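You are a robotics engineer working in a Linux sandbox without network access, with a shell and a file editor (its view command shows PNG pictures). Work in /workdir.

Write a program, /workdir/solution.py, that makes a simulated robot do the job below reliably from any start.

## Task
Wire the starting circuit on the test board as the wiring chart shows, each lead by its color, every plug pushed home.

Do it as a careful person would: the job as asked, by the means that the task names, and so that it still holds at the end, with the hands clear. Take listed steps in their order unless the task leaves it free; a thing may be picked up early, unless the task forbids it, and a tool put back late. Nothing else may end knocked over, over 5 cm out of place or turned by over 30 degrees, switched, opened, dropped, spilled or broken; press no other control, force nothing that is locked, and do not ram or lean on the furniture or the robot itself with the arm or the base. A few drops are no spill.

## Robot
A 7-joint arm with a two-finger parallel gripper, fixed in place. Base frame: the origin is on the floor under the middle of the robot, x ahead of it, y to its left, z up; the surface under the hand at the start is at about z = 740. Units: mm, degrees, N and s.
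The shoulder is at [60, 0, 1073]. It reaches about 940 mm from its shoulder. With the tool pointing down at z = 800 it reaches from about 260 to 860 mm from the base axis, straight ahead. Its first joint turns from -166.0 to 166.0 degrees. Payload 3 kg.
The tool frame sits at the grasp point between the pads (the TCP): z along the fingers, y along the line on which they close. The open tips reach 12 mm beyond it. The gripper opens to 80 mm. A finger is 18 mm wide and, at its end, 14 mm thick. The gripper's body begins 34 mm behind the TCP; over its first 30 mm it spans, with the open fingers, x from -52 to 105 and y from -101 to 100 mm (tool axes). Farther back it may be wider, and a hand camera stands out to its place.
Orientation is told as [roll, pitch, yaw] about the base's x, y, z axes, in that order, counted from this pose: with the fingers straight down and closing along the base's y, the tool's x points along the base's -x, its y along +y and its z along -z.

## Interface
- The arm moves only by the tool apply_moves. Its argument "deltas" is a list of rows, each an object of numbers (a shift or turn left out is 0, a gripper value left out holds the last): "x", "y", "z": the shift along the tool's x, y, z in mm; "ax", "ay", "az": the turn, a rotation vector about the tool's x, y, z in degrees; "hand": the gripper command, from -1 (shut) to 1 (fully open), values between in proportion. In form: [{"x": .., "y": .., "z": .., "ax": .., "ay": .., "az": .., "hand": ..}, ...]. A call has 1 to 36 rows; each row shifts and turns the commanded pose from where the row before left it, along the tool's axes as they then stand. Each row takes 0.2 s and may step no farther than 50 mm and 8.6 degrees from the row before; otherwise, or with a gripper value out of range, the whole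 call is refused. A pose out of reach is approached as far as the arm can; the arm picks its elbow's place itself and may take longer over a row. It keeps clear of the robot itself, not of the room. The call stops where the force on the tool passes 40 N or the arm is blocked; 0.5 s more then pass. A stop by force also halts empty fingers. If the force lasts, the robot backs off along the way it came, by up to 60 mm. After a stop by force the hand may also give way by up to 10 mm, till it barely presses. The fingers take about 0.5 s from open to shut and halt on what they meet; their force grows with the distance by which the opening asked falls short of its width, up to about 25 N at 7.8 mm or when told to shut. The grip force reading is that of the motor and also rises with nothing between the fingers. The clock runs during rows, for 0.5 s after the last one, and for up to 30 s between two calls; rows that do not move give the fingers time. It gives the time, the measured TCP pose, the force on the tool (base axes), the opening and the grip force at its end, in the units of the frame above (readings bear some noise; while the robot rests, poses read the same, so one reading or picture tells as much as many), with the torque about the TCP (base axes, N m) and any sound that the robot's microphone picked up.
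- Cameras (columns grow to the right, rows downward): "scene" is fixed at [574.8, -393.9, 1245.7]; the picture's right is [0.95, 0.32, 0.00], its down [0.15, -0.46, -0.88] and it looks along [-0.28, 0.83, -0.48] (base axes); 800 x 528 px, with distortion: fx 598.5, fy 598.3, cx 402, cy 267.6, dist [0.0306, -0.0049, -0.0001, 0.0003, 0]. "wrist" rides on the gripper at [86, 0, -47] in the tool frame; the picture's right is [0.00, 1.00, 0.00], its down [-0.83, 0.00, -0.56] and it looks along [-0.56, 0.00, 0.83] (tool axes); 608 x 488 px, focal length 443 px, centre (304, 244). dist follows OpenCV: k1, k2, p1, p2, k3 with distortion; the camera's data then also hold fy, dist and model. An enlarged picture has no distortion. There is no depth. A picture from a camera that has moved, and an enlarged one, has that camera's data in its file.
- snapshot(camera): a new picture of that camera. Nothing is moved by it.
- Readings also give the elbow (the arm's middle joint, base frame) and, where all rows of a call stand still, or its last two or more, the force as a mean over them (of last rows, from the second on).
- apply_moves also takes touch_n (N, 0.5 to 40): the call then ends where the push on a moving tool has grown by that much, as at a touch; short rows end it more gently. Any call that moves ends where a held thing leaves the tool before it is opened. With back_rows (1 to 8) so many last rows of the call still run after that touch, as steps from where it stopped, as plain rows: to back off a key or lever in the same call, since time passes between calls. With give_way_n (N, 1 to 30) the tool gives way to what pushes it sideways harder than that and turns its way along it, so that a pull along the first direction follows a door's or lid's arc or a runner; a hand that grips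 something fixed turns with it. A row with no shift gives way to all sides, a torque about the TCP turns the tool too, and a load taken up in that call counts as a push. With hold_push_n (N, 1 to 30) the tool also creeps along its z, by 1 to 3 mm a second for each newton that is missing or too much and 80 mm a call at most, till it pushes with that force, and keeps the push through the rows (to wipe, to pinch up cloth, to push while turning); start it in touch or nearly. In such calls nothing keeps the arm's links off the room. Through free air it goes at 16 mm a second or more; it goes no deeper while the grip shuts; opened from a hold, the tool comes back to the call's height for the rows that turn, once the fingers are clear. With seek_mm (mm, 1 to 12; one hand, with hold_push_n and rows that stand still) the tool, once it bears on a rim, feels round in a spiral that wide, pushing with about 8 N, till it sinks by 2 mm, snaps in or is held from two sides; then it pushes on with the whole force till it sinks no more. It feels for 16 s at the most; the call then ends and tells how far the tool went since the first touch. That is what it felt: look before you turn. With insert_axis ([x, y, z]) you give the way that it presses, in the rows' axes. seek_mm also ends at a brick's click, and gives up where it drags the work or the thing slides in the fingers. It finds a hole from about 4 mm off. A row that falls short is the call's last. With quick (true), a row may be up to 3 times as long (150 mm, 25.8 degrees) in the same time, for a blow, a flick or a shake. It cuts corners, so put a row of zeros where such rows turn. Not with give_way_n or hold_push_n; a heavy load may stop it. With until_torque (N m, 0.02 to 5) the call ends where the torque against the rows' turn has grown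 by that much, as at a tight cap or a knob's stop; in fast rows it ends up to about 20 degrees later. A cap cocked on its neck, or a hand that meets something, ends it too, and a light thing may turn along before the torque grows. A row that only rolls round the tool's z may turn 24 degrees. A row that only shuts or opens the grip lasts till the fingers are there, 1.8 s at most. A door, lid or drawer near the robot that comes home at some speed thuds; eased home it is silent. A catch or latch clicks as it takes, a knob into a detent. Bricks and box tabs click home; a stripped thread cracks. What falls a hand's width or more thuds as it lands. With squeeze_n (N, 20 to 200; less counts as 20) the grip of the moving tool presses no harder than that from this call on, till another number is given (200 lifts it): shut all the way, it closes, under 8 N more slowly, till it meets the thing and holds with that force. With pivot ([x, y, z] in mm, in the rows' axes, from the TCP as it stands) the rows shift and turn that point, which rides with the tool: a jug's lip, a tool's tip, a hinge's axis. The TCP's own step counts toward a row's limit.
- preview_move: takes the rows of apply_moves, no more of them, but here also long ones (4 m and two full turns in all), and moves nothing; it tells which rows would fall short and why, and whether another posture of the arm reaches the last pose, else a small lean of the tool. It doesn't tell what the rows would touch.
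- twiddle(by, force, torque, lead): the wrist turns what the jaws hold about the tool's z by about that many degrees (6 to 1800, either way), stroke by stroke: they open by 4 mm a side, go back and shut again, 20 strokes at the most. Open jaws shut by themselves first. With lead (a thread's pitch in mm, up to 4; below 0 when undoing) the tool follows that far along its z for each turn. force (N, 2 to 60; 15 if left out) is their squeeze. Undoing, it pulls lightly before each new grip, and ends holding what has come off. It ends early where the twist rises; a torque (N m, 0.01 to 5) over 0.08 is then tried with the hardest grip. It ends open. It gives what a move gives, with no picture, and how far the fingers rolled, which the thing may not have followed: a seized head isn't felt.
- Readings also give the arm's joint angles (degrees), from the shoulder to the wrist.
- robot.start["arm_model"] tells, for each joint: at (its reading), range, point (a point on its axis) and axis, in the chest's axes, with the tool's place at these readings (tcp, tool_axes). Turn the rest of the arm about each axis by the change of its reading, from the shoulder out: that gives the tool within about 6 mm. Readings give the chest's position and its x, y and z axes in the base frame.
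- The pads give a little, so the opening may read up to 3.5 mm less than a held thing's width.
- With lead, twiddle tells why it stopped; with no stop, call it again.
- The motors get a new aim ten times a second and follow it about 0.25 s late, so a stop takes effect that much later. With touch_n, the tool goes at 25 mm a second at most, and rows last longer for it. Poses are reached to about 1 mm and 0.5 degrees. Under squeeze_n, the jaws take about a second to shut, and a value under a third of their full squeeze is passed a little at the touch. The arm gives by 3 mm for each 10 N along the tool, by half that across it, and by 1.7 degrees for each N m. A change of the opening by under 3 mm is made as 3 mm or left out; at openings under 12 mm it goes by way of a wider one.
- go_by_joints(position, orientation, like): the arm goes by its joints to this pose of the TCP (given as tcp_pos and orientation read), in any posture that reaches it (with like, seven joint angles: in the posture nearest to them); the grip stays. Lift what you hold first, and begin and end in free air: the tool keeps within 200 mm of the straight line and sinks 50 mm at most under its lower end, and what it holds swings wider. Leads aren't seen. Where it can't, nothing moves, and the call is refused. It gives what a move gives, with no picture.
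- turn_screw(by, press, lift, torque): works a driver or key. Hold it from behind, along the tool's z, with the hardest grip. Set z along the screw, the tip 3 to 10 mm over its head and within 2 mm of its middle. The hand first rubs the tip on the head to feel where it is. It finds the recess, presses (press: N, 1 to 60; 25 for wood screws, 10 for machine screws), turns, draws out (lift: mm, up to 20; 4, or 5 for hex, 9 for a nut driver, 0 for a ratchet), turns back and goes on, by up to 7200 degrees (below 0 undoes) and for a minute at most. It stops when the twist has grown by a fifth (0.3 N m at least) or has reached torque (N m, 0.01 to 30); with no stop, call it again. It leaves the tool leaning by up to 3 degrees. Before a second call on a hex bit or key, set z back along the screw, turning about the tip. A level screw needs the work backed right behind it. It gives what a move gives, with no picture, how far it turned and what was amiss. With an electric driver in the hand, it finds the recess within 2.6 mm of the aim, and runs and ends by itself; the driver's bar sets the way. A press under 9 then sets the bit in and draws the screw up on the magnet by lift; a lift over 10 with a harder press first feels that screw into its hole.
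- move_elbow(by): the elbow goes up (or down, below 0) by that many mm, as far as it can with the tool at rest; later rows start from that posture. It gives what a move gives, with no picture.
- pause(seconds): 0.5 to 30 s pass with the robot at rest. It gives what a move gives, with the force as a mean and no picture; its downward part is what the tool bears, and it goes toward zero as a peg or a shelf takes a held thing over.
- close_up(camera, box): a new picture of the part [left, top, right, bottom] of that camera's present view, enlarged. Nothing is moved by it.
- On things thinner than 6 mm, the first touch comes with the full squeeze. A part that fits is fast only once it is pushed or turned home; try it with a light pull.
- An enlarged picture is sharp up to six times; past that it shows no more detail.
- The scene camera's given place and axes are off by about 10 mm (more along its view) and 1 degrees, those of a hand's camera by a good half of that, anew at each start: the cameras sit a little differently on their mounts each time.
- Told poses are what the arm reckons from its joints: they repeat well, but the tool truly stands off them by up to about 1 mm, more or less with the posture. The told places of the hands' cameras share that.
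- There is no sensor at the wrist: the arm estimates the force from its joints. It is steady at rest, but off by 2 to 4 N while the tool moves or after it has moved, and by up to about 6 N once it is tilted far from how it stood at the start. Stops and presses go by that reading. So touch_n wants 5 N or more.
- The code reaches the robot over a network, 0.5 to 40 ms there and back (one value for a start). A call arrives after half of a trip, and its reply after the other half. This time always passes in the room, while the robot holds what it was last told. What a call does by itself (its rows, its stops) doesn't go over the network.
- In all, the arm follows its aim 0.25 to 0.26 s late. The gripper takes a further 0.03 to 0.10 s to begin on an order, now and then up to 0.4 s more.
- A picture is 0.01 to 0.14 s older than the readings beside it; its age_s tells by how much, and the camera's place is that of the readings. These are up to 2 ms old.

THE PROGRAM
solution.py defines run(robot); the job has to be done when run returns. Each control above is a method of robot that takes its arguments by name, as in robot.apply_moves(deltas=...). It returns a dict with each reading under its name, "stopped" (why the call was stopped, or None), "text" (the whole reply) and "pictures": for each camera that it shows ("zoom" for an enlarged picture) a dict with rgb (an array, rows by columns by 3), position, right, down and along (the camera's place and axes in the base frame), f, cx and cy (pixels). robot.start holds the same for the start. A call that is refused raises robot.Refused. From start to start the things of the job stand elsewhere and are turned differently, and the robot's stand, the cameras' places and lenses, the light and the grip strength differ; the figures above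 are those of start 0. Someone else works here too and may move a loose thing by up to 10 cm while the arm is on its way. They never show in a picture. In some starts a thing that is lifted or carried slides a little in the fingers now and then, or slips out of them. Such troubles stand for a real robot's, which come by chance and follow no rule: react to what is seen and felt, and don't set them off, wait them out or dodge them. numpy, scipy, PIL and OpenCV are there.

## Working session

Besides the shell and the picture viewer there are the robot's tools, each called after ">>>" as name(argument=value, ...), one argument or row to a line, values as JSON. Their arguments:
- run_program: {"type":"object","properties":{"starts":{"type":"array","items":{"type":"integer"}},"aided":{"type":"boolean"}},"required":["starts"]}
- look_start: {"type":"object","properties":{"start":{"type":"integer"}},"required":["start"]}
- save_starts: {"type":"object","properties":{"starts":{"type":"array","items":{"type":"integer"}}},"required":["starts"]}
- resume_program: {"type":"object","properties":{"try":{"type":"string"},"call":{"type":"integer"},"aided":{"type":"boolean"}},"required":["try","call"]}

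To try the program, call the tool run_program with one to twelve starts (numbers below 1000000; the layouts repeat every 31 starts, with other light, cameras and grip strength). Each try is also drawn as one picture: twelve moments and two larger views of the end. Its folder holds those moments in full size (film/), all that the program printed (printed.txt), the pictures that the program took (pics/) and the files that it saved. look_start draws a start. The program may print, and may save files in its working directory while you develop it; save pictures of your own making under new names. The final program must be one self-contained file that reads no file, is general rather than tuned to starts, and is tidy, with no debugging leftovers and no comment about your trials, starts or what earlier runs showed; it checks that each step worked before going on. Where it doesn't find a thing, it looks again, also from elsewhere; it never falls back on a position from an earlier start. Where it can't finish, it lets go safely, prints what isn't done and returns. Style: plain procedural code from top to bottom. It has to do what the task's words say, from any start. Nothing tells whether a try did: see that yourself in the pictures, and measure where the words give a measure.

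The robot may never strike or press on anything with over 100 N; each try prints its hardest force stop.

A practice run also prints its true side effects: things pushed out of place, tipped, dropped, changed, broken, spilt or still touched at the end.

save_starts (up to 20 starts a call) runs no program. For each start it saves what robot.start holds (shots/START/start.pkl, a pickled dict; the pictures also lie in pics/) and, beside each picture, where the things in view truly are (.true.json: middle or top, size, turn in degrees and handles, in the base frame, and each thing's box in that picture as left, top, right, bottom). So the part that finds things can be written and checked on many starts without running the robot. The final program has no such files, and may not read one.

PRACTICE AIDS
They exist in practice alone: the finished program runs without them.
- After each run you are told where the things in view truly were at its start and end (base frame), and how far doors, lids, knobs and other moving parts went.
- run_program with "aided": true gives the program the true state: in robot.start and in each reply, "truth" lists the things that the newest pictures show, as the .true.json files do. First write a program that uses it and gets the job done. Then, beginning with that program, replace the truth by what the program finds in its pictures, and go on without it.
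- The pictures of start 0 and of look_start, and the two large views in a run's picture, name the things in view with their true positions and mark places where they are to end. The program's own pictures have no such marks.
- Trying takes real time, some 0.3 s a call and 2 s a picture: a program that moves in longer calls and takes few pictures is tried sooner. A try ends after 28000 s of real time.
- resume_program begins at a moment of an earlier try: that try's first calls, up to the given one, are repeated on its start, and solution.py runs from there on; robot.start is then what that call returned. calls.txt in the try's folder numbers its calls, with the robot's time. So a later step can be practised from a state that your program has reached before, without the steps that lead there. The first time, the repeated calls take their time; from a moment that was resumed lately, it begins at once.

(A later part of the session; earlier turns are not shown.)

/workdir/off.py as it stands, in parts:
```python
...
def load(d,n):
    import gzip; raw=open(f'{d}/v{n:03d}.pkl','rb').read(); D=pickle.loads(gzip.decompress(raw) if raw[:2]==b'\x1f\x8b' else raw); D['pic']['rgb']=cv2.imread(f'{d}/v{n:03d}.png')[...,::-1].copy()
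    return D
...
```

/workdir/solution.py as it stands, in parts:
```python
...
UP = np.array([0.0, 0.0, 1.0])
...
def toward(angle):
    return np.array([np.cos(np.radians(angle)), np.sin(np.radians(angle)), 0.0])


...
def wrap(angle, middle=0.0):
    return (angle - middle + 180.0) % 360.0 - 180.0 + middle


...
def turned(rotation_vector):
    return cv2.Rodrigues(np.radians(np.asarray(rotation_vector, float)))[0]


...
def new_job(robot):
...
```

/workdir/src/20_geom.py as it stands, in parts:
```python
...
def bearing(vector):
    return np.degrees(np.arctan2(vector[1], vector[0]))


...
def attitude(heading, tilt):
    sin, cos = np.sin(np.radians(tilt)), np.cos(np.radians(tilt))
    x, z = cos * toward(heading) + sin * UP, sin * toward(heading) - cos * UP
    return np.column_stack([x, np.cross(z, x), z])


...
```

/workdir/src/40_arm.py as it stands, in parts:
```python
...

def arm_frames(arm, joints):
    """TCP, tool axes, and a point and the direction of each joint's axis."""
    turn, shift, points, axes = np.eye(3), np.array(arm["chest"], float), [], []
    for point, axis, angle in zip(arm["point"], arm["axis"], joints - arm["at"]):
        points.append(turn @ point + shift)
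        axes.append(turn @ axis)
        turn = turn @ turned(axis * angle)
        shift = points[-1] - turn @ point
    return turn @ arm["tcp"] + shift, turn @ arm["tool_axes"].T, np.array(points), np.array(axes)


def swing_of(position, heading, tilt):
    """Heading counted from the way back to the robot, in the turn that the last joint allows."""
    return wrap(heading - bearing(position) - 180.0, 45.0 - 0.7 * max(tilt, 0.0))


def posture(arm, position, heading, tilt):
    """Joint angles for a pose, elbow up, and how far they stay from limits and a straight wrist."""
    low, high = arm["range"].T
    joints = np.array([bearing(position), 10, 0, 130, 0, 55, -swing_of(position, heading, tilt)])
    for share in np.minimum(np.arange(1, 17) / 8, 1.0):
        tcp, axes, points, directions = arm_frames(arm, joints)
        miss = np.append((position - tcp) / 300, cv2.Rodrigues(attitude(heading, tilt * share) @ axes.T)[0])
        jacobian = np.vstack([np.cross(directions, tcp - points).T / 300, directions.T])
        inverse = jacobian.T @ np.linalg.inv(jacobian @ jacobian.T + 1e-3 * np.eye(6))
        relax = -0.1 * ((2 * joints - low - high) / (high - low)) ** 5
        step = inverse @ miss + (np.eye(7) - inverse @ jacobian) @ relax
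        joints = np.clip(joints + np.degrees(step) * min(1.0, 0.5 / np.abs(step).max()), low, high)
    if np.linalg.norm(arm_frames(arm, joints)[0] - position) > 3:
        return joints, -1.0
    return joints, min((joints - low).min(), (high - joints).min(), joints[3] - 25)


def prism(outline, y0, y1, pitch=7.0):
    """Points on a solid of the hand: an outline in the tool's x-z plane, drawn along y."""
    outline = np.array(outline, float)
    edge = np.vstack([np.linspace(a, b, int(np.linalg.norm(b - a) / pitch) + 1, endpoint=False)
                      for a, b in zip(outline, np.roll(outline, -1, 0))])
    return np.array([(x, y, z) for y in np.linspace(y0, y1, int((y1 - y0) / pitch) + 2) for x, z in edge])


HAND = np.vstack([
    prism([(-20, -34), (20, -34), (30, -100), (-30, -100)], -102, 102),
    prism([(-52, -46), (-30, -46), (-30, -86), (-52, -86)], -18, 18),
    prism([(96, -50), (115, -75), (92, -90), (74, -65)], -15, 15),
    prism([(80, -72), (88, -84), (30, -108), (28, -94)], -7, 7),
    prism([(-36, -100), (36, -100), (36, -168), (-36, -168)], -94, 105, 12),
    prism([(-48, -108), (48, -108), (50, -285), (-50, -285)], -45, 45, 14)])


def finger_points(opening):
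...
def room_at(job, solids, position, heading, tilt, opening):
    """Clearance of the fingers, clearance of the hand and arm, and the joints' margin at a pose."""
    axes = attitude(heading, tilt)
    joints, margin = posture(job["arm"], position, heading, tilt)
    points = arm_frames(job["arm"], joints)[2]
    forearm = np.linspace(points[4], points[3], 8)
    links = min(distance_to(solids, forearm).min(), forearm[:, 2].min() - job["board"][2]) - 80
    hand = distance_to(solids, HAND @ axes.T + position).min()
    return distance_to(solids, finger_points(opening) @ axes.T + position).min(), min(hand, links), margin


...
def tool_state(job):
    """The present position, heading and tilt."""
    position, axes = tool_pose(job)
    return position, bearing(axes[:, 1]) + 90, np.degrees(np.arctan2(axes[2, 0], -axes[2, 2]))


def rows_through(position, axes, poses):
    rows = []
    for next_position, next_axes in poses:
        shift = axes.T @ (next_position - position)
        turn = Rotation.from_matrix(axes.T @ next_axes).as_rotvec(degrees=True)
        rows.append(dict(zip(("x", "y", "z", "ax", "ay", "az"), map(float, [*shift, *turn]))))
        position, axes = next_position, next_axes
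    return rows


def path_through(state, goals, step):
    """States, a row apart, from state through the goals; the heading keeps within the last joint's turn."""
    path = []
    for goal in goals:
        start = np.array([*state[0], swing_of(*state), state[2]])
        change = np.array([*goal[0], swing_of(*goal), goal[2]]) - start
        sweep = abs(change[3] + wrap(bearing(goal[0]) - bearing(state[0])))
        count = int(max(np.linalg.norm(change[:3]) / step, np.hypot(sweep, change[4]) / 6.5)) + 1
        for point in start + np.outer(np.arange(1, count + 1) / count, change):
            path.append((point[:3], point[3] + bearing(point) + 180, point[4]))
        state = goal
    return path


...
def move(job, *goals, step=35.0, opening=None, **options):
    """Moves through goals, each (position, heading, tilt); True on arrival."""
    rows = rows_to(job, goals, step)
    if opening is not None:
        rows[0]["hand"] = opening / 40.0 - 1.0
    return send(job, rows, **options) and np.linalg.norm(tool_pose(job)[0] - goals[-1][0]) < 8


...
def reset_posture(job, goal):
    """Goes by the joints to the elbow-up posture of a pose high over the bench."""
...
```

```bash
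cd /workdir && cat src/60_plan.py src/70_act.py src/90_run.py; cat lg.sh sc.py off.py tools.py truth.py
```

```text
# ---------------------------------------------------------------- planning

def loose_solids(job, plug):
    """The loose plugs other than the given one, as solids."""
    return [(other[:3] + toward(other[3]) * 2 - UP, spin(other[3]), np.array([25.0, 7.0, 6.0]))
            for plugs in job["loose"].values() for other in plugs if np.linalg.norm(other[:3] - plug[:3]) > 8]


def leaning_grasp(job, plug):
    position = plug[:3] - GRIP_BACK * toward(plug[3])
    return np.append(position[:2], job["board"][2] + 6 + GRIP_RISE), plug[3], LEAN


def upright_grasp(job, plug, turn):
    """Fingers straight down, their tips above any cable; turn is 0 with the camera over the pin, else 180."""
    return np.append(plug[:2], job["board"][2] + 17), plug[3] + turn, 0.0


def look_pose(grasp):
    """Where the camera sees the plug well, a little short of a grasp."""
    position, heading, tilt = grasp
    return position + 65 * UP - (40 if tilt else 25) * toward(heading), heading, tilt


def fits(job, solids, grasp, spare=0.0):
    """Whether the open hand can look at a plug and take it."""
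    if distance_to(solids, HAND[::3] @ attitude(*grasp[1:]).T + grasp[0]).min() < 3 + spare:
        return False
    for pose in (grasp, look_pose(grasp)):
        fingers, hand, margin = room_at(job, solids, *pose, 27 if grasp[2] else 22)
        if fingers < 1.5 + spare or hand < 3 + spare or margin < 5 + spare:
            return False
    return True


def map_at(job, image, points):
    cells = (to_board(job["board"], points) - MAP[0, 0])[..., :2] / MAP_CELL
    return sample(image.astype(np.float32), cells.reshape(1, -1, 2) if cells.ndim < 3 else cells)


def edge_distances(job):
    """For each cell of the map, how far it lies inside the part of the bench top that has been seen."""
    top = (job["top"] | inside(PLATE, MAP, 40)).astype(np.uint8)
    top = cv2.morphologyEx(top, cv2.MORPH_CLOSE, np.ones((15, 15)), borderValue=0)
    return cv2.distanceTransform(top, cv2.DIST_L2, 5) * MAP_CELL


def free_spots(job, plug):
    """Places with a heading where a plug would lie on bare wood, well inside the bench's edges."""
    own = np.linalg.norm((from_board(job["board"], MAP) - plug[:3] + 12 * toward(plug[3]))[..., :2], axis=2) < 40
    bare, edges = job["map"]["wood"] | own & ~inside(PLATE, MAP, 3), edge_distances(job)
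    points = from_board(job["board"], MAP[::5, ::5][(edges[::5, ::5] > 50) & bare[::5, ::5]]) + 7 * UP
    spots = []
    for heading in np.arange(0, 360, 15) + job["board"][3]:
        patch = round_plug(np.array([0, 0, 0, heading]), np.arange(-34, 39, 3), np.arange(-36, 37, 3)).reshape(-1, 3)
        clear = (map_at(job, bare, points[:, None] + patch) < 0.5).sum(1) <= 2
        spots += [[*point, heading, 0] for point in points[clear]]
    return np.array(spots).reshape(-1, 5)


def plan_shift(job, plug, anchor, goal):
    """A grasp and a place that leave a plug where the leaning hand can take it, or None.

    anchor is the socket of the lead's other plug if that is seated, and goal the socket that this one is for.
    """
    solids = fixed_solids(job) + loose_solids(job, plug)
    turns = [turn for turn in (0, 180) if fits(job, solids, upright_grasp(job, plug, turn), -1.0)]
    spots = free_spots(job, plug)
    cost = np.linalg.norm(spots[:, :3] - plug[:3], axis=1) + 1.2 * np.abs(wrap(spots[:, 3] - plug[3]))
    if anchor is not None:
        away = spots[:, :3] - anchor
        bend = np.abs(wrap(spots[:, 3] - bearing(away.T)))
        cost += np.where(np.linalg.norm(away, axis=1) + 0.4 * bend < TETHER + 45, 1.5 * np.maximum(bend - 45, 0), np.inf)
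    else:
        cost += 0.3 * np.linalg.norm(spots[:, :3] - goal, axis=1)
    cost += 150 * sum(np.linalg.norm(spots[:, :3] - old, axis=1) < 25 for old in job["tried"])
    for spare in (8.0, 3.0):
        for index in np.argsort(cost)[:1500]:
            if turns and np.isfinite(cost[index]) and fits(job, solids, leaning_grasp(job, spots[index]), spare):
                for turn in turns:
                    grasp, place = upright_grasp(job, plug, turn), upright_grasp(job, spots[index], turn)
                    if abs(swing_of(*place) - swing_of(*grasp)) < 200 and fits(job, solids, place):
                        return turn, spots[index]
    return None


def seat_pose(job, socket, heading, hold, height=0.0):
    """The pose in which a held plug's body is height above the socket's mouth."""
    root = from_board(job["board"], SOCKETS[socket]) + height * UP
    return root - attitude(heading, LEAN - 90) @ hold_frame(hold)[0], heading, LEAN - 90


def heading_values(job, socket, seated):
    """For each heading with room for the hand at a socket, how ample that room is."""
    solids = fixed_solids(dict(job, seated=[name for name in seated if name != socket]))
    values = {}
    for heading in job["board"][3] + np.arange(-70, 171, 5):
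        fingers, hand, margin = room_at(job, solids, *seat_pose(job, socket, heading, NOMINAL_HOLD, 1), 23)
        if min(fingers, hand) > 1 and margin > 4:
            margin = min(margin, posture(job["arm"], *seat_pose(job, socket, heading, NOMINAL_HOLD, 70))[1])
            values[heading] = min(hand, 1.5 * (margin - 3), 15) + 0.02 * min(hand, 2 * margin)
    return values


def lane_values(job, colour, socket):
    """For each direction from a socket, how well the lead's free plug would lie there."""
    bare = job["map"]["wood"] | cv2.dilate(job["map"][colour].astype(np.uint8), np.ones((3, 3))).astype(bool)
    edges, values = edge_distances(job), {}
    others = dict(job, seated=[*job["seated"], socket], loose={name: plugs for name, plugs in job["loose"].items() if name != colour})
    start = from_board(job["board"], [*SOCKETS[socket][:2], 7])
    for lane in job["board"][3] + np.arange(-180, 180, 5):
        spot = np.append(start + LANE * toward(lane), [lane, 0])
        strip = round_plug(spot, np.arange(-60, 91, 3), np.arange(-45, 46, 3))
        edge = map_at(job, edges, strip[15]).min()
        if edge < 30 or inside(PLATE, to_board(job["board"], strip), 5).any() or distance_to([chart_solid(job["chart"])], strip[15]).min() < 110:
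            continue
        _, hand, margin = room_at(job, fixed_solids(others) + loose_solids(others, np.zeros(5)), *leaning_grasp(job, spot), 27)
        clutter = (map_at(job, bare, strip) < 0.5).sum()
        values[lane] = (0.3 * np.clip(hand, -5, 20) + 0.25 * np.clip(margin, 0, 25) + 0.15 * min(edge, 70)
                        - 5 * min(clutter, 8) / 8 - 0.06 * clutter)
    return values


def plan_lead(job, colour):
    """The socket to fill first, the hand's heading there and the lane for the free plug, or None."""
    options = []
    for first, second in (CHART[colour], CHART[colour][::-1]):
        later = max(heading_values(job, second, [*job["seated"], first]).values(), default=-99)
        lanes = lane_values(job, colour, first)
        for heading, room in heading_values(job, first, job["seated"]).items():
            options += [(value + min(room, 13) + 0.2 * room + min(later, 12) + 0.12 * min(abs(wrap(heading - lane)), 90), first, heading, lane)
                        for lane, value in lanes.items()]
    return max(options)[1:] if options else None


# ---------------------------------------------------------------- handling the plugs

IN_HAND = [244, 278, 404, 438]


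def raised(goal, height):
    return goal[0] + height * UP, *goal[1:]


def holding(job):
    return 8.5 < job["reading"]["grip_width"] < 14.5


def settle(job, goal):
    """Moves to goal and takes out what is left of the arm's error."""
    arrived = move(job, goal, step=10)
    for _ in range(2):
        if arrived and np.linalg.norm(goal[0] - tool_pose(job)[0]) > 0.45:
            arrived = move(job, goal)
    return arrived


def feel_bench(job):
    """Touches a bare place of the bench with the finger tips and refits the board to that height."""
    spots = free_spots(job, np.zeros(5))
    solids = fixed_solids(job) + loose_solids(job, np.zeros(5))
    for spot in spots[np.argsort(np.linalg.norm(spots[:, :3] - job["board"][:3] * [0.85, 0.85, 1], axis=1))[:600]]:
        pose = upright_grasp(job, spot, 0)
        if abs(swing_of(*pose)) < 60 and fits(job, solids, pose, 10) and travel(job, raised(pose, 2), opening=20):
            touched = not shift(job, -14 * UP, step=0.6, touch_n=5)
            height = tool_pose(job)[0][2] - 12.1
            shift(job, 30 * UP)
            dbg("bench", touched, height, job["board"])  # DBG
            if touched and abs(height - job["board"][2]) < 5:
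                fit_board(job, height, 0.05)
                dbg("refit", job["board"], job["mount"])  # DBG
                return True
            return False
    return False


def take(job, colour, plug, turn=None):
    """Looks at a plug from close by and grips it, leaning or else upright with the given turn."""
    def grasp_for(plug):
        return leaning_grasp(job, plug) if turn is None else upright_grasp(job, plug, turn)

    opening = 27 if turn is None else 22
    if not travel(job, look_pose(grasp_for(plug)), opening=opening):
        return False
    view = photograph(job)
    maps = bench_maps(job, view)
    near = [seen for seen in find_plugs(job, view, maps, colour, plug, 30)
            if np.linalg.norm(seen[:3] - plug[:3]) < 10 and abs(wrap(seen[3] - plug[3])) < 15]
    if not near:
        dbg("take: not seen")  # DBG
        return False
    dbg("   in the way", in_the_way(view, maps, colour, near[0]))  # DBG
    grasp = grasp_for(near[0])
    if move(job, raised(grasp, 22)) and move(job, raised(grasp, 5), step=10) and settle(job, grasp):
        job["grasp"] = tool_pose(job)
        set_grip(job, 0)
        if holding(job):
            job["loose"][colour] = [other for other in job["loose"][colour] if np.linalg.norm(other[:3] - plug[:3]) > 8]
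            return True
        set_grip(job, opening)
    shift(job, 40 * UP)
    return False


def shift_plug(job, colour, plug, turn, spot):
    """Lays a plug at another spot of the bench."""
    job["tried"].append(spot[:3])
    if not take(job, colour, plug, turn):
        return
    start, place = tool_state(job), upright_grasp(job, spot, turn)
    line = to_board(job["board"], np.linspace(start[0], place[0], 30))
    height = 130 if inside(PLATE, line, 45).any() else 35
    if move(job, raised(start, height), raised(place, height), raised(place, 8), step=20):
        move(job, raised(place, 0.5), step=4)
    put_down(job)
    job["loose"][colour].append(spot)


def put_down(job):
    set_grip(job, 24)
    shift(job, 50 * UP, step=15)


def lay_lead(job, hover, lane):
    """Lifts the held plug till its lead hangs clear, lays the free plug in a lane and goes on to hover."""
    position, heading, tilt = tool_state(job)
    bench = job["board"][2]
    top = np.append(position[:2], bench + HANG) - 40 * toward(heading)
    top[:2] *= min(1.0, 620 / np.linalg.norm(top[:2]))
    landing = np.append(hover[0][:2], bench + HANG) + (LANE + 45) * toward(lane) + SAG * toward(hover[1])
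    if not move(job, (position + 50 * UP, heading, tilt), (top - (HANG - 250) * UP, heading, 10), (top, heading, 0), step=25):
        return False
    dbg_scene(job, "hang")  # DBG
    if not move(job, (landing, hover[1], 0), step=22):
        return False
    job["robot"].pause(seconds=2)
    dbg_scene(job, "landing")  # DBG
    return move(job, (np.append(hover[0][:2], bench + 170), hover[1], -10), raised(hover, 20), hover, step=15)


SAG = 60


def swing_over(job, hover, anchor):
    """Takes the second plug high over the seated one, so that its cable clears the board, and on to hover."""
    position, heading, tilt = tool_state(job)
    root, out = anchor + 40 * UP, (position - anchor) * [1, 1, 0]
    span = np.linalg.norm((hover[0] - anchor)[:2])
    radius = TETHER - 35
    top = np.append(hover[0][:2], root[2] + np.sqrt(radius ** 2 - span ** 2))
    return move(job, (position + 30 * UP - 0.05 * out, heading, tilt),
                (root + radius * 0.707 * (out / np.linalg.norm(out) + UP), heading, 15),
                (root + radius * UP, heading, 0), (top, hover[1], 0), raised(hover, 45), hover, step=22)


PROBES = [(-0.5, 0), (-3, 0), (2, 0), (-5.5, 0), (4.5, 0), (-1.7, 2), (-1.7, -2), (0.8, 2), (0.8, -2), (-8, 0)]


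def push_home(job, socket, heading, hold):
    """Feels for the hole and pushes the plug in until it snaps."""
    home = seat_pose(job, socket, heading, hold)
    for along, across in PROBES:
        start = raised((home[0] + along * toward(heading) + across * toward(heading + 90), *home[1:]), PIN + 2.5)
        if not settle(job, start) or not holding(job):
            return False
        before = tool_pose(job)[0][2]
        job["heard"] = ""
        shift(job, -8.5 * UP, step=2)
        sunk = before - tool_pose(job)[0][2]
        dbg("probe", socket, along, across, sunk, job["reading"]["force"])  # DBG
        if sunk < 5.3:
            shift(job, 8.5 * UP, step=5)
            continue
        depth = 8.5
        for extra in (PIN - 1, 2.5, 2.5):
            depth += extra
            if not shift(job, -extra * UP, step=2) or "snap" in job["heard"]:
                break
        short = tool_pose(job)[0][2] - home[0][2]
        dbg("pushed", socket, short, job["heard"], job["reading"]["force"])  # DBG
        if "snap" in job["heard"]:
            shift(job, max(0.0, depth - (before - tool_pose(job)[0][2]) - 1) * UP, step=3)
            return True
        shift(job, depth * UP, step=4)
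    return False


def let_go(job):
    """Opens and draws the hand out from under the cable."""
    set_grip(job, 23)
    back = -tool_pose(job)[1][:, 2]
    shift(job, 60 * back, step=10)
    position, heading, _ = tool_state(job)
    move(job, (np.append(position[:2], job["board"][2] + CRUISE), heading, -20), step=25)


def plug_in(job, colour, plug, anchor):
    if anchor is None:
        socket, heading, lane = plan_lead(job, colour)
        dbg("plan", socket, heading - job["board"][3], lane - job["board"][3])  # DBG
    else:
        socket = next(name for name in CHART[colour] if name not in job["seated"])
        values = heading_values(job, socket, job["seated"])
        if not values:
            return
        heading = max(values, key=values.get)
        dbg("plan", socket, heading - job["board"][3], values[heading])  # DBG
    if not take(job, colour, plug):
        return
    hover = seat_pose(job, socket, heading, NOMINAL_HOLD, PIN + 20)
    arrived = lay_lead(job, hover, lane) if anchor is None else swing_over(job, hover, anchor)
    score, hold = fit_hold(photograph(job, IN_HAND))
    dbg("hold", score, hold)  # DBG
    dbg_scene(job, "hover " + socket)  # DBG
    if arrived and push_home(job, socket, heading, hold):
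        job["seated"][socket] = heading
        if anchor is None:
            job["loose"][colour] = [np.append(from_board(job["board"], [*SOCKETS[socket][:2], 7]) + LANE * toward(lane), [lane, 0])]
    let_go(job)
    dbg_scene(job, "left " + socket)  # DBG


def wire(job, colour):
    """Plugs in both ends of a lead."""
    job["tried"] = []
    for _ in range(8):
        empty = [name for name in CHART[colour] if name not in job["seated"]]
        if not empty:
            return
        anchors = [from_board(job["board"], SOCKETS[name]) for name in CHART[colour] if name in job["seated"]]
        anchor, goal = anchors[0] if anchors else None, from_board(job["board"], SOCKETS[empty[0]])
        seen = sorted(survey(job, colour, len(empty)), key=lambda sight: np.linalg.norm(sight[0][:3] - goal))
        dbg("== wire", colour, empty, [way for _, way in seen])  # DBG
        if not seen:
            return
        ready = [plug for plug, blocked in seen if blocked < 15
                 and fits(job, fixed_solids(job) + loose_solids(job, plug), leaning_grasp(job, plug))]
        if ready:
            plug_in(job, colour, ready[0], anchor)
            continue
        for plug, _ in seen:
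            plan = plan_shift(job, plug, anchor, goal)
            dbg("shift", plan and (plan[0], to_board(job["board"], plan[1][:3]).round().tolist(), round(wrap(plan[1][3] - job["board"][3]))))  # DBG
            if plan:
                shift_plug(job, colour, plug, *plan)
                break
        else:
            return


# ---------------------------------------------------------------- the job

def new_job(robot):
    start = robot.start
    job = {"robot": robot, "reading": start, "heard": "", "mount": np.zeros(6), "seated": {},
           "loose": {colour: [] for colour in CHART}, "top": np.zeros(MAP.shape[:2], bool),
           "map": {name: np.zeros(MAP.shape[:2], bool) for name in ("wood", *CHART)}}
    job["arm"] = {key: np.array(value) for key, value in start["arm_model"].items()}
    job["arm"]["chest"] = start["chest position"]
    position, axes = tool_pose(job)
    wrist = start["pictures"]["wrist"]
    job["eye"], job["gaze"] = axes.T @ (wrist["position"] - position), axes.T @ wrist["along"]
    return job


def run(robot):
    job = new_job(robot)
    if not (locate_board(job) and locate_chart(job)):
        print("Nothing is wired: the board or the chart was not found.")
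        return
    for station in from_board(job["board"], STATIONS[:3]):
        view = look_down(job, station, 450)
        if view is not None:
            chart_bench(job, view, bench_maps(job, view))
    feel_bench(job)
    for colour in CHART:
        wire(job, colour)
    look_down(job, job["board"][:3], 450)
    print("Empty:", [name for name in SOCKETS if name not in job["seated"]])
#!/bin/bash
# lg.sh START : condensed log of the latest run of that start
d=$(ls -d runs/*_start$1 | tail -1)
grep -v -e '   pic' -e '   plug' -e '   scene' -e '^rings' $d/log.txt | grep -v -E '   mv .*\] *(snap)? *$' | cut -c1-${2:-170}
from tools import *
d=sorted(glob.glob(f'runs/*_start{sys.argv[1]}'))[-1]
fs=sorted(glob.glob(d+'/s*.jpg'))
if len(sys.argv)>4: fs=[fs[i-1] for i in eval(sys.argv[4]) if i<=len(fs)]
montage([cv2.imread(f) for f in fs],int(sys.argv[2]),'tmp/m1.png',w=int(sys.argv[3]))
from tools import *
from truth import *
import time
for f in sorted(glob.glob('src/*.py')):
    if 'dbg' not in f: exec(open(f).read())
def dbg(*a): print(*[np.round(x, 2).tolist() if isinstance(x, (np.ndarray, float, np.floating)) else x for x in a])
def load(d,n):
    import gzip; raw=open(f'{d}/v{n:03d}.pkl','rb').read(); D=pickle.loads(gzip.decompress(raw) if raw[:2]==b'\x1f\x8b' else raw); D['pic']['rgb']=cv2.imread(f'{d}/v{n:03d}.png')[...,::-1].copy()
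    return D
def count(d): return len(glob.glob(d+'/v*.pkl'))
import cv2, numpy as np, pickle, json, glob, sys
def montage(ims, cols, out, w=None):
    if w: ims=[cv2.resize(i,(w,int(i.shape[0]*w/i.shape[1])),interpolation=cv2.INTER_AREA) for i in ims]
    H=max(i.shape[0] for i in ims); W=max(i.shape[1] for i in ims)
    rows=(len(ims)+cols-1)//cols
    M=np.zeros((rows*H,cols*W,3),np.uint8)
    for k,i in enumerate(ims):
        if i.ndim==2: i=cv2.cvtColor(i,cv2.COLOR_GRAY2BGR)
        M[k//cols*H:k//cols*H+i.shape[0],k%cols*W:k%cols*W+i.shape[1]]=i
    cv2.imwrite(out,M)
import json,glob,numpy as np
def things(s):
    out={}
    for f in sorted(glob.glob(f'shots/{s}/pics/*.true.json')):
        T=json.load(open(f))['things']
        for t in T:
            out[(t['name'],tuple(t['centre']))]=t
    return list(out.values())
def board_of(s):
    T=things(s)
    b=[t for t in T if 'board' in t['name']]
    return b
```

View /workdir/start0/pics/000_scene.png

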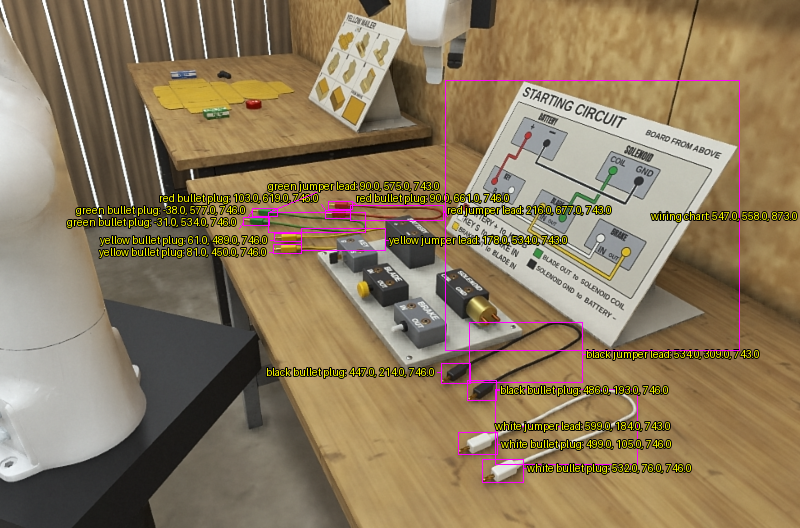

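```bash
cd /workdir && python - <<'E'
import re
p='src/40_arm.py'; s=open(p).read()
old=s[s.index('def rows_through'):s.index('def path_through')]
new='''def rows_through(position, axes, poses):
    rows = []
    for next_position, next_axes in poses:
        turn = Rotation.from_matrix(axes.T @ next_axes).as_rotvec(degrees=True)
        count = int(np.linalg.norm(turn) / 8.4) + 1
        for _ in range(count):
            step = axes.T @ (next_position - position) / count
            rows.append(dict(zip(("x", "y", "z", "ax", "ay", "az"), map(float, [*step, *turn / count]))))
            axes = axes @ turned(turn / count)
        position = next_position
    return rows


'''
open(p,'w').write(s.replace(old,new))
E
cat > tmp/exp_run.py <<'E'
def run(robot):
    job = new_job(robot)
    for brg, r, psi in [(12,520,130),(12,520,150),(12,620,140),(12,620,160),(12,720,140),(12,450,130),(85,520,-125),(85,520,-140),(85,620,-135),(85,620,-150),(85,720,-140),(85,450,-125),(85,620,-165)]:
        base = (560*toward(brg)+1100*UP, brg+180+(60 if psi>0 else -40), 20)
        ok0 = reset_posture(job, base)
        goal = (r*toward(brg)+800*UP, brg+180+psi, 49)
        mine = posture(job["arm"], *goal)
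        ok = move(job, (r*toward(brg)+960*UP, goal[1], 49)) and move(job, goal)
        p,h,t = tool_state(job)
        print(brg, r, psi, ok0, ok, np.round(p-goal[0],1), round(wrap(h-goal[1]),1), round(t,1), np.round(job["reading"]["joint angles"]).astype(int).tolist(), "mine", np.round(mine[0]).astype(int).tolist(), round(mine[1]), (job["reading"]["stopped"] or "")[:60])
        if ok:
            ok = move(job, (r*toward(brg)+960*UP, goal[1], 30), (r*toward(brg)+1080*UP, brg+180+np.clip(psi,-95,200), 0))
            print("     up", ok, np.round(job["reading"]["joint angles"]).astype(int).tolist())
E
cat src/*.py tmp/exp_run.py > solution.py; python -c "
import json,glob
T=json.load(open('shots/0/pics/000_scene.true.json' if 0 else sorted(glob.glob('shots/0/pics/*.true.json'))[0]))
print(T.keys()); print([t for t in T['things'] if 'white' in t['name']])"
```

```text
dict_keys(['time_s', 'things'])
[{'name': 'white jumper lead', 'centre': [599.0, 184.0, 743.0], 'corners': [[517.0, 125.0, 746.0], [550.0, 96.0, 746.0], [667.0, 234.0, 742.0], [641.0, 255.0, 742.0]], 'top_z': 746.0, 'box': [495, 389, 637, 464]}, {'name': 'white bullet plug', 'centre': [499.0, 105.0, 746.0], 'size': [12.0, 12.0, 41.0], 'yaw': -42.0, 'tilt': 90, 'foot_top_z': [740.0, 752.0], 'box': [458, 432, 497, 454]}, {'name': 'white bullet plug', 'centre': [532.0, 76.0, 746.0], 'size': [12.0, 12.0, 41.0], 'yaw': -42.0, 'tilt': 90, 'foot_top_z': [740.0, 752.0], 'box': [482, 459, 523, 482]}]
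```

>>> run_program(
  starts=[0],
)

```text
start 0: the program ran to its end; ended at 179 s after 80 calls; force stops 0; side effects: none; picture: runs/018_start0/film.png
truly, at the start (base frame, mm): red jumper lead middle [216.0, 677.0, 743.0]; red bullet plug middle [90.0, 661.0, 746.0], turned -73.0 degrees; red bullet plug middle [103.0, 619.0, 746.0], turned -73.0 degrees; white jumper lead middle [599.0, 184.0, 743.0]; white bullet plug middle [499.0, 105.0, 746.0], turned -42.0 degrees; white bullet plug middle [532.0, 76.0, 746.0], turned -42.0 degrees; yellow jumper lead middle [178.0, 534.0, 743.0]; yellow bullet plug middle [61.0, 489.0, 746.0], turned -63.0 degrees; yellow bullet plug middle [81.0, 450.0, 746.0], turned -63.0 degrees; green jumper lead middle [90.0, 575.0, 743.0]; green bullet plug middle [-38.0, 577.0, 746.0], turned -81.0 degrees; green bullet plug middle [-31.0, 534.0, 746.0], turned -81.0 degrees; black jumper lead middle [534.0, 309.0, 743.0]; black bullet plug middle [447.0, 214.0, 746.0], turned -28.0 degrees; black bullet plug middle [486.0, 193.0, 746.0], turned -28.0 degrees; wiring chart middle [547.0, 558.0, 873.0], turned -43.0 degrees
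truly, at the end (base frame, mm): red jumper lead middle [216.0, 677.0, 743.0]; red bullet plug middle [90.0, 661.0, 746.0], turned -73.0 degrees; red bullet plug middle [103.0, 619.0, 746.0], turned -73.0 degrees; white jumper lead middle [599.0, 184.0, 743.0]; white bullet plug middle [499.0, 105.0, 746.0], turned -42.0 degrees; white bullet plug middle [532.0, 76.0, 746.0], turned -42.0 degrees; yellow jumper lead middle [178.0, 534.0, 743.0]; yellow bullet plug middle [61.0, 489.0, 746.0], turned -63.0 degrees; yellow bullet plug middle [81.0, 450.0, 746.0], turned -63.0 degrees; green jumper lead middle [90.0, 575.0, 743.0]; green bullet plug middle [-38.0, 577.0, 746.0], turned -81.0 degrees; green bullet plug middle [-31.0, 534.0, 746.0], turned -81.0 degrees; black jumper lead middle [534.0, 309.0, 743.0]; black bullet plug middle [447.0, 214.0, 746.0], turned -28.0 degrees; black bullet plug middle [486.0, 193.0, 746.0], turned -28.0 degrees
12 520 130 True True [-1.   0.5  0. ] 0.1 49.0 [15, 20, 8, 143, -105, 45, -23] mine [97, 61, -71, 146, -59, -8, -37] 25 
     up True [21, -15, -7, 134, -2, 61, -127]
12 520 150 True True [0.4 0.6 0.1] -0.1 49.2 [13, 19, 5, 146, -132, 39, -17] mine [90, 62, -57, 156, 0, -33, -102] -1 
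     up True [31, -16, -16, 134, -5, 61, -145]
12 620 140 True True [-1.2 -0.2 -1.3] -0.3 48.8 [22, 29, -4, 127, -111, 34, -29] mine [84, 64, -63, 137, -21, -15, -81] 18 
     up True [10, 2, 3, 115, 0, 64, -139]
12 620 160 True True [ 0.1 -0.1  0. ] -0.3 49.3 [9, 28, 6, 128, -141, 30, -23] mine [66, 54, -46, 140, 4, -33, -129] -1 
     up True [5, 2, 8, 115, 0, 63, -159]
12 720 140 True True [-0.1 -0.1  0.9] 0.0 48.8 [12, 39, 4, 109, -103, 34, -44] mine [68, 63, -56, 117, -23, -6, -85] 27 
     up True [-12, 22, 30, 90, -12, 70, -132]
12 450 130 True True [ 0.6 -0.7  0.6] 0.0 49.1 [-1, 16, 26, 154, -108, 51, -17] mine [89, 31, -61, 152, -100, 20, -7] 22 
     up True [22, -28, -7, 146, -4, 63, -125]
85 520 -125 True True [ 0.2 -0.1 -0.1] 0.0 49.1 [79, 25, 6, 134, 104, 38, 26] mine [16, 62, 68, 139, 52, -9, 47] 24 
     up True [82, -5, 10, 123, 1, 62, 101]
85 520 -140 True True [ 0.6 -0.3 -0.4] -0.1 48.7 [84, 24, 4, 135, 126, 33, 22] mine [15, 72, 67, 145, 27, -31, 75] 2 
     up True [81, -6, 11, 124, 1, 62, 101]
85 620 -135 True True [ 0.2 -0.4  0.5] -0.1 49.1 [81, 34, 6, 117, 108, 30, 35] mine [29, 65, 64, 123, 47, -13, 60] 20 
     up True [96, 12, -6, 101, 2, 67, 100]
85 620 -150 True True [-0.  -0.4  0.2] 0.1 49.3 [86, 34, 4, 117, 132, 24, 27] mine [29, 73, 66, 127, 32, -32, 80] 1 
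     up True [94, 12, -3, 101, 1, 67, 100]
85 720 -140 True True [ 0.7  1.  -0.9] 0.1 49.2 [78, 47, 12, 97, 96, 21, 50] mine [49, 61, 50, 101, 58, -2, 63] 31 
     up True [101, 32, -15, 72, 8, 76, 96]
85 450 -125 True True [ 0.8  0.1 -1.2] 0.1 49.0 [80, 19, 3, 146, 110, 41, 19] mine [5, 69, 73, 151, 52, -18, 41] 15 
     up True [76, -18, 16, 136, 5, 62, 98]
85 620 -165 True True [0.2 0.4 0.8] 0.1 49.4 [99, 34, -7, 115, 156, 21, 21] mine [37, 69, 60, 128, 25, -33, 104] -1 
     up True [94, 12, -3, 101, 1, 67, 100]
```

```bash
cd /workdir && python -c "
import pickle,numpy as np
np.set_printoptions(suppress=True,precision=3)
S=pickle.load(open('shots/0/start.pkl','rb'))
for k,v in S['arm_model'].items(): print(k,np.array(v))
"; grep -h '   mv' runs/015_start0/log.txt | awk 'NR%40==0' | cut -c1-150 | head -30
```

```text
at [ 48.31 -12.26   0.   128.5    0.    63.77  48.32]
range [[-164.  164.]
 [ -99.   99.]
 [-164.  164.]
 [   6.  174.]
 [-164.  164.]
 [ -33.  179.]
 [-209.  119.]]
point [[ 60.    0.    0. ]
 [ 60.    0.    0. ]
 [ 15.4 -50.1 308.8]
 [ 69.   10.1 326.3]
 [322.3 294.5 230.5]
 [322.3 294.5 230.5]
 [380.9 360.2 123.5]]
axis [[ 0.     0.     1.   ]
 [-0.747  0.665  0.   ]
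 [-0.141 -0.159  0.977]
 [-0.747  0.665  0.   ]
 [ 0.597  0.67  -0.442]
 [-0.747  0.665  0.   ]
 [-0.    -0.    -1.   ]]
slides [False False False False False False False]
tcp [380.8 360.2  23.5]
tool_axes [[-1.  0.  0.]
 [ 0.  1. -0.]
 [-0. -0. -1.]]
   mv t=96.7 n=2 [317.3, -70.8, 37.6] sw 36 tilt 49 F [0.0, 1.3, -1.7] w 26.9 [22, 40, 0, 108, -20, 78, -14]  
   mv t=170.3 n=1 [-86.7, -40.1, 80.4] sw 120 tilt -41 F [0.0, -0.2, -0.6] w 11.5 [45, 25, 11, 127, 34, 59, -150]  
   mv t=254.1 n=1 [330.2, -43.0, 365.1] sw 32 tilt 30 F [-1.1, 0.7, 0.5] w 80.1 [24, 6, -4, 104, -12, 97, -24]  
   mv t=340.0 n=7 [137.8, -39.5, 64.4] sw 152 tilt -41 F [-1.5, -1.1, 18.7] w 11.5 [68, 37, -38, 120, 38, 78, -181] snap 
   mv t=403.9 n=1 [328.7, -42.8, 365.8] sw 32 tilt 30 F [-0.5, 0.8, 0.2] w 80.1 [74, 11, -58, 104, -5, 96, -30]  
   mv t=476.1 n=5 [404.8, -44.8, 219.6] sw 113 tilt -0 F [1.2, 1.0, -0.3] w 24.4 [111, -30, -100, 127, -37, 54, -87]  
   mv t=562.1 n=2 [-136.8, -36.9, 81.1] sw 180 tilt -41 F [-0.7, 0.8, 0.0] w 11.5 [88, 37, -19, 106, 13, 81, -184]  
   mv t=630.5 n=1 [-329.3, -42.5, 365.4] sw -38 tilt 30 F [-0.4, 0.2, -0.4] w 79.5 [100, 24, -23, 81, 26, 102, 32]  
   mv t=696.7 n=1 [-387.1, -14.7, 17.1] sw 28 tilt 0 F [0.3, 0.2, -0.6] w 22.1 [96, 46, -5, 101, 7, 34, -27]  
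   mv t=762.9 n=1 [329.6, -43.5, 365.5] sw 32 tilt 30 F [-0.7, 0.8, -0.2] w 79.5 [54, 8, -36, 104, -9, 97, -27]  
   mv t=818.9 n=7 [285.0, 29.7, 24.7] sw 9 tilt 0 F [0.5, -1.0, 0.8] w 11.2 [56, 37, -29, 125, 39, 28, -34]  
   mv t=903.7 n=1 [315.7, 75.1, 17.5] sw 115 tilt 0 F [-0.1, -0.1, 1.4] w 24.4 [43, 40, -20, 115, 26, 29, -131]  
   mv t=964.7 n=22 [0.3, 17.4, 365.8] sw -4 tilt 30 F [-1.2, 0.8, -2.3] w 79.8 [56, 9, -4, 100, 4, 101, 7]  
```

```bash
cd /workdir
python - <<'E'
p='src/40_arm.py'; s=open(p).read()
old=s[s.index('def arm_frames'):s.index('def prism')]
new='''def swing_of(position, heading, tilt):
    """Heading counted from the way back to the robot, in the turn that the wrist allows."""
    return wrap(heading - bearing(position) - 180.0, 45.0 - 0.9 * max(tilt, 0.0))


def swung(position, swing, tilt):
    """The goal with that swing, as far as the last joint allows it."""
    spare = 1.35 * max(tilt, 0.0)
    return position, bearing(position) + 180 + np.clip(swing, -104 - spare, 198 - 0.6 * spare), tilt


def angle_about(axis, start, end):
    return np.degrees(np.arctan2(np.cross(start, end) @ axis, start @ end))


def posture(job, position, heading, tilt):
    """The elbow-up posture for a pose: joint angles, their margin to limits and a straight wrist, and the forearm."""
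    x, _, z = attitude(heading, tilt).T
    forearm = toward(bearing(position)) + 2 * np.cos(np.radians(tilt + 90)) * toward(heading)
    for _ in range(8):
        offset = forearm - (forearm @ z) * z
        offset /= np.linalg.norm(offset)
        wrist = position - 207 * z - 88 * offset - job["shoulder"]
        reach, out = np.linalg.norm(wrist), toward(bearing(wrist))
        if reach > 715:
            return np.zeros(7), -1.0, np.array([position, position])
        upper = np.arccos(wrist[2] / reach) - np.arccos((326.6 ** 2 + reach ** 2 - 392.8 ** 2) / (2 * 326.6 * reach))
        elbow = 326.6 * (np.sin(upper) * out + np.cos(upper) * UP)
        lower = np.degrees(np.arctan2((wrist - elbow) @ out, (wrist - elbow)[2])) + 12.1
        forearm = np.sin(np.radians(lower)) * out + np.cos(np.radians(lower)) * UP
    lean = np.degrees(upper) - 14.6
    joints = np.array([bearing(out), lean, 0, lower - lean, angle_about(forearm, np.cross(UP, out), np.cross(forearm, z)),
                       np.degrees(np.arccos(forearm @ z)), wrap(angle_about(z, -offset, x), -45)])
    low, high = job["limits"].T
    margin = min((joints - low).min(), (high - joints).min(), joints[3] - 25, 2 * (joints[5] - 10))
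    return joints, margin, np.linspace(wrist, elbow, 8) + job["shoulder"]


'''
s=s.replace(old,new)
s=s.replace('''    joints, margin = posture(job["arm"], position, heading, tilt)
    points = arm_frames(job["arm"], joints)[2]
    forearm = np.linspace(points[4], points[3], 8)
''','''    _, margin, forearm = posture(job, position, heading, tilt)
''')
s=s.replace('posture(job["arm"], ','posture(job, ')
s=s.replace('''            path.append((point[:3], point[3] + bearing(point) + 180, point[4]))
''','''            path.append(swung(point[:3], *point[3:]))
        path[-1] = goal
''')
open(p,'w').write(s)
p='src/60_plan.py'; s=open(p).read(); s=s.replace('posture(job["arm"], ','posture(job, '); open(p,'w').write(s)
p='src/90_run.py'; s=open(p).read()
s=s.replace('''    job["arm"] = {key: np.array(value) for key, value in start["arm_model"].items()}
    job["arm"]["chest"] = start["chest position"]
''','''    job["shoulder"] = np.add(start["chest position"], start["arm_model"]["point"][0])
    job["limits"] = np.array(start["arm_model"]["range"])
''')
open(p,'w').write(s)
p='src/15_dbg.py'; s=open(p).read(); s=s.replace('"arm", ','"shoulder", "limits", '); open(p,'w').write(s)
E
cat > t_ik.py <<'E'
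from off import *
S=pickle.load(open('shots/0/start.pkl','rb'))
job={"shoulder":np.add(S["chest position"],S["arm_model"]["point"][0]),"limits":np.array(S["arm_model"]["range"])}
print(posture(job,np.array(S['tcp_pos']),180,0)[:2])
t=time.time()
for brg, r, psi in [(12,520,130),(12,520,150),(12,620,140),(12,620,160),(12,720,140),(12,450,130),(85,520,-125),(85,520,-140),(85,620,-135),(85,620,-150),(85,720,-140),(85,450,-125),(85,620,-165)]:
    j,m,_=posture(job,r*toward(brg)+800*UP, brg+180+psi, 49); print(brg,r,psi,j.round(),round(m))
print(time.time()-t)
for tilt,z in ((49,755),(0,757),(-41,803),(0,1180),(30,1100)):
    print('tilt',tilt)
    for r in (300,360,420,500,580,660,740,800):
        print(r,[round(posture(job,r*toward(30)+z*UP,210+psi,tilt)[1]) for psi in range(-170,211,20)])
E
python t_ik.py; python - <<'E'
import pickle,numpy as np
for s in range(0,31,3):
    S=pickle.load(open(f'/workdir/shots/{s}/start.pkl','rb')); print(s,S['chest position'],np.round(S['chest axes'],2).tolist(),S['arm_model']['point'][0],S['tcp_pos'])
E
```

```text
(array([ 48.32698435, -12.21602875,   0.        , 128.44992349,
         0.        ,  63.76610526,  48.32714882]), np.float64(45.55007650801758))
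12 520 130 [  23.   20.    0.  143. -104.   43.  -22.] 31
12 520 150 [  19.   19.    0.  145. -132.   37.  -16.] 29
12 620 140 [  18.   29.    0.  128. -112.   36.  -30.] 46
12 620 160 [  14.   28.    0.  127. -142.   28.  -20.] 22
12 720 140 [  16.   39.    0.  109. -102.   33.  -43.] 45
12 450 130 [  26.   14.    0.  154. -106.   45.  -15.] 20
85 520 -125 [ 85.  25.   0. 134. 105.  40.  27.] 40
85 520 -140 [ 88.  24.   0. 136. 126.  34.  22.] 38
85 620 -135 [ 87.  34.   0. 117. 109.  33.  36.] 46
85 620 -150 [ 90.  34.   0. 117. 131.  25.  29.] 30
85 720 -140 [ 88.  46.   0.  97. 102.  27.  51.] 35
85 450 -125 [ 84.  19.   0. 146. 110.  42.  20.] 28
85 620 -165 [ 91.  34.   0. 115. 159.  19.  14.] 5
0.02663731575012207
tilt 49
300 [-207, -210, 4, 8, 13, 17, 21, 25, 27, 28, 27, 24, 20, 16, 11, 7, 2, -209, -207, -210]
360 [-10, 7, 11, 16, 21, 26, 31, 35, 38, 39, 37, 34, 29, 24, 19, 14, 10, 6, -10, 7]
420 [-9, 16, 20, 24, 29, 35, 42, 47, 50, 51, 49, 44, 38, 32, 27, 22, 18, 4, -9, 16]
500 [-7, 21, 32, 36, 42, 50, 57, 57, 55, 55, 56, 59, 53, 45, 38, 33, 30, 4, -7, 21]
580 [-5, 25, 45, 49, 56, 56, 51, 47, 44, 44, 46, 50, 54, 59, 51, 46, 35, 5, -5, 25]
660 [-2, 32, 56, 56, 52, 46, 39, 31, 17, -1, 28, 36, 44, 50, 55, 58, 41, 8, -2, 32]
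740 [5, 28, 50, 47, 40, 30, -1, -1, -1, -1, -1, -1, 27, 38, 45, 50, 34, 12, 5, 28]
800 [-5, 23, 42, 38, 27, -1, -1, -1, -1, -1, -1, -1, -1, 23, 36, 41, 30, 3, -5, 23]
tilt 0
300 [-3, -3, -3, -3, -3, -3, -3, -3, -3, -3, -3, -14, -3, -3, -3, -3, -3, -3, -3, -3]
360 [10, 10, 10, 10, 10, 10, 10, 10, 10, 10, 5, -15, 3, 10, 10, 10, 10, 10, 10, 10]
420 [-15, -15, -16, -15, -15, -15, -15, -15, -15, -15, -15, -15, -15, -15, -15, -15, -15, -15, -15, -15]
500 [2, 2, -15, 2, 2, 2, 2, 2, 2, 2, 2, 2, 2, 2, 2, 2, 2, 2, 2, 2]
580 [19, 2, -14, 6, 19, 19, 19, 19, 19, 19, 19, 19, 19, 19, 19, 19, 19, 19, 19, 2]
660 [22, 2, -14, 6, 26, 37, 37, 37, 37, 37, 37, 37, 37, 37, 37, 37, 37, 37, 22, 2]
740 [21, 1, -13, 7, 27, 47, 49, 49, 49, 49, 49, 49, 49, 49, 49, 49, 49, 41, 21, 1]
800 [21, 1, -13, 7, 27, 38, 38, 38, 38, 38, 38, 38, 38, 38, 38, 38, 38, 38, 21, 1]
tilt -41
300 [20, 19, 16, 12, 8, 4, 0, -2, -4, -12, -3, -2, 1, 5, 9, 14, 17, 19, 20, 19]
360 [28, 22, 17, 14, 12, 12, 9, 7, 6, -10, 6, 8, 10, 14, 19, 24, 28, 30, 28, 22]
420 [27, 20, 14, 10, 7, 7, 9, 14, 6, -8, 16, 17, 19, 23, 29, 34, 39, 34, 27, 20]
500 [26, 18, 10, 4, 0, -1, 1, 6, 8, -5, 28, 29, 32, 37, 43, 50, 43, 35, 26, 18]
580 [25, 15, 6, -2, -7, -9, -8, -4, 10, -1, 23, 41, 45, 51, 59, 55, 46, 36, 25, 15]
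660 [24, 11, 1, -8, -14, -14, -13, -16, -1, -5, 17, 40, 60, 60, 55, 50, 44, 38, 24, 11]
740 [-1, -1, -1, -15, -10, -5, -1, 0, 2, -11, 13, 41, 54, 49, 41, 23, -1, -1, -1, -1]
800 [-1, -1, -1, -1, -2, 4, 9, 15, 8, 4, 13, 45, 45, 37, -1, -1, -1, -1, -1, -1]
tilt 0
300 [25, 6, -14, 2, 22, 25, 25, 25, 25, 25, 25, 25, 25, 25, 25, 25, 25, 25, 25, 6]
360 [25, 5, -15, 3, 23, 31, 31, 31, 31, 31, 31, 31, 31, 31, 31, 31, 31, 31, 25, 5]
420 [24, 4, -16, 4, 24, 38, 38, 38, 38, 38, 38, 38, 38, 38, 38, 38, 38, 38, 24, 4]
500 [23, 3, -15, 5, 25, 45, 50, 50, 50, 50, 50, 50, 50, 50, 50, 50, 50, 43, 23, 3]
580 [22, 2, -14, 6, 26, 46, 64, 64, 64, 64, 64, 64, 64, 64, 64, 64, 62, 42, 22, 2]
660 [22, 2, -14, 6, 26, 46, 66, 67, 67, 67, 67, 67, 67, 67, 67, 67, 62, 42, 22, 2]
740 [21, 1, -13, 7, 27, 41, 41, 41, 41, 41, 41, 41, 41, 41, 41, 41, 41, 41, 21, 1]
800 [-1, -1, -1, -1, -1, -1, -1, -1, -1, -1, -1, -1, -1, -1, -1, -1, -1, -1, -1, -1]
tilt 30
300 [-2, -4, 0, 6, 12, 18, 22, 26, 28, 29, 28, 25, 21, 16, 10, 4, -2, -4, -2, -4]
360 [0, -8, 7, 13, 19, 25, 31, 35, 37, 38, 36, 33, 28, 23, 16, 10, 4, 0, 0, -8]
420 [7, -14, 10, 21, 27, 34, 40, 45, 47, 48, 46, 42, 37, 31, 24, 17, 12, 7, 7, -14]
500 [18, -14, 13, 33, 40, 47, 54, 60, 63, 64, 61, 57, 50, 43, 36, 29, 23, 19, 18, -14]
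580 [16, -12, 13, 32, 48, 63, 71, 71, 67, 66, 69, 74, 66, 57, 49, 42, 36, 31, 16, -12]
660 [15, -13, 11, 30, 46, 60, 56, 46, 40, 39, 44, 53, 64, 74, 65, 57, 51, 33, 15, -13]
740 [15, -15, 9, 27, 42, 40, -1, -1, -1, -1, -1, -1, 36, 52, 65, 74, 58, 40, 15, -15]
800 [16, -15, 5, 23, -1, -1, -1, -1, -1, -1, -1, -1, -1, -1, 45, 58, 66, 49, 16, -15]
0 [-0.0, 0.0, 1073.1] [[1.0, 0.0, 0.0], [0.0, 1.0, 0.0], [0.0, 0.0, 1.0]] [60.0, 0.0, 0.0] [380.8, 360.4, 1096.5]
3 [0.0, 0.2, 1073.2] [[1.0, 0.0, 0.0], [0.0, 1.0, 0.0], [0.0, 0.0, 1.0]] [60.0, 0.0, 0.0] [138.5, 360.6, 1110.5]
6 [-0.1, 0.0, 1073.1] [[1.0, 0.0, 0.0], [-0.0, 1.0, 0.0], [0.0, 0.0, 1.0]] [60.0, 0.0, 0.0] [465.6, -45.0, 1017.6]
9 [0.0, -0.0, 1072.9] [[1.0, 0.0, 0.0], [0.0, 1.0, 0.0], [0.0, 0.0, 1.0]] [60.0, 0.0, 0.0] [479.2, 74.9, 1049.5]
12 [0.3, 0.1, 1073.0] [[1.0, 0.0, 0.0], [-0.0, 1.0, 0.0], [0.0, 0.0, 1.0]] [60.0, 0.0, 0.0] [420.4, 228.7, 1048.8]
15 [0.2, -0.2, 1073.0] [[1.0, 0.0, 0.0], [0.0, 1.0, 0.0], [0.0, 0.0, 1.0]] [60.0, 0.0, 0.0] [479.7, 18.0, 1048.5]
18 [-0.0, -0.1, 1072.7] [[1.0, 0.0, 0.0], [0.0, 1.0, 0.0], [0.0, 0.0, 1.0]] [60.0, 0.0, 0.0] [397.4, 103.3, 1100.4]
21 [0.0, 0.2, 1073.0] [[1.0, 0.0, 0.0], [0.0, 1.0, 0.0], [0.0, 0.0, 1.0]] [60.0, 0.0, 0.0] [-5.0, 386.3, 1041.2]
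24 [-0.0, 0.0, 1073.1] [[1.0, 0.0, 0.0], [0.0, 1.0, 0.0], [0.0, 0.0, 1.0]] [60.0, 0.0, 0.0] [178.4, 429.8, 1015.3]
27 [0.1, -0.1, 1072.9] [[1.0, 0.0, 0.0], [0.0, 1.0, 0.0], [0.0, 0.0, 1.0]] [60.0, 0.0, 0.0] [277.3, 468.2, 1096.4]
30 [0.1, 0.1, 1073.0] [[1.0, -0.0, 0.0], [0.0, 1.0, 0.0], [0.0, 0.0, 1.0]] [60.0, 0.0, 0.0] [323.1, -303.1, 1071.5]
```

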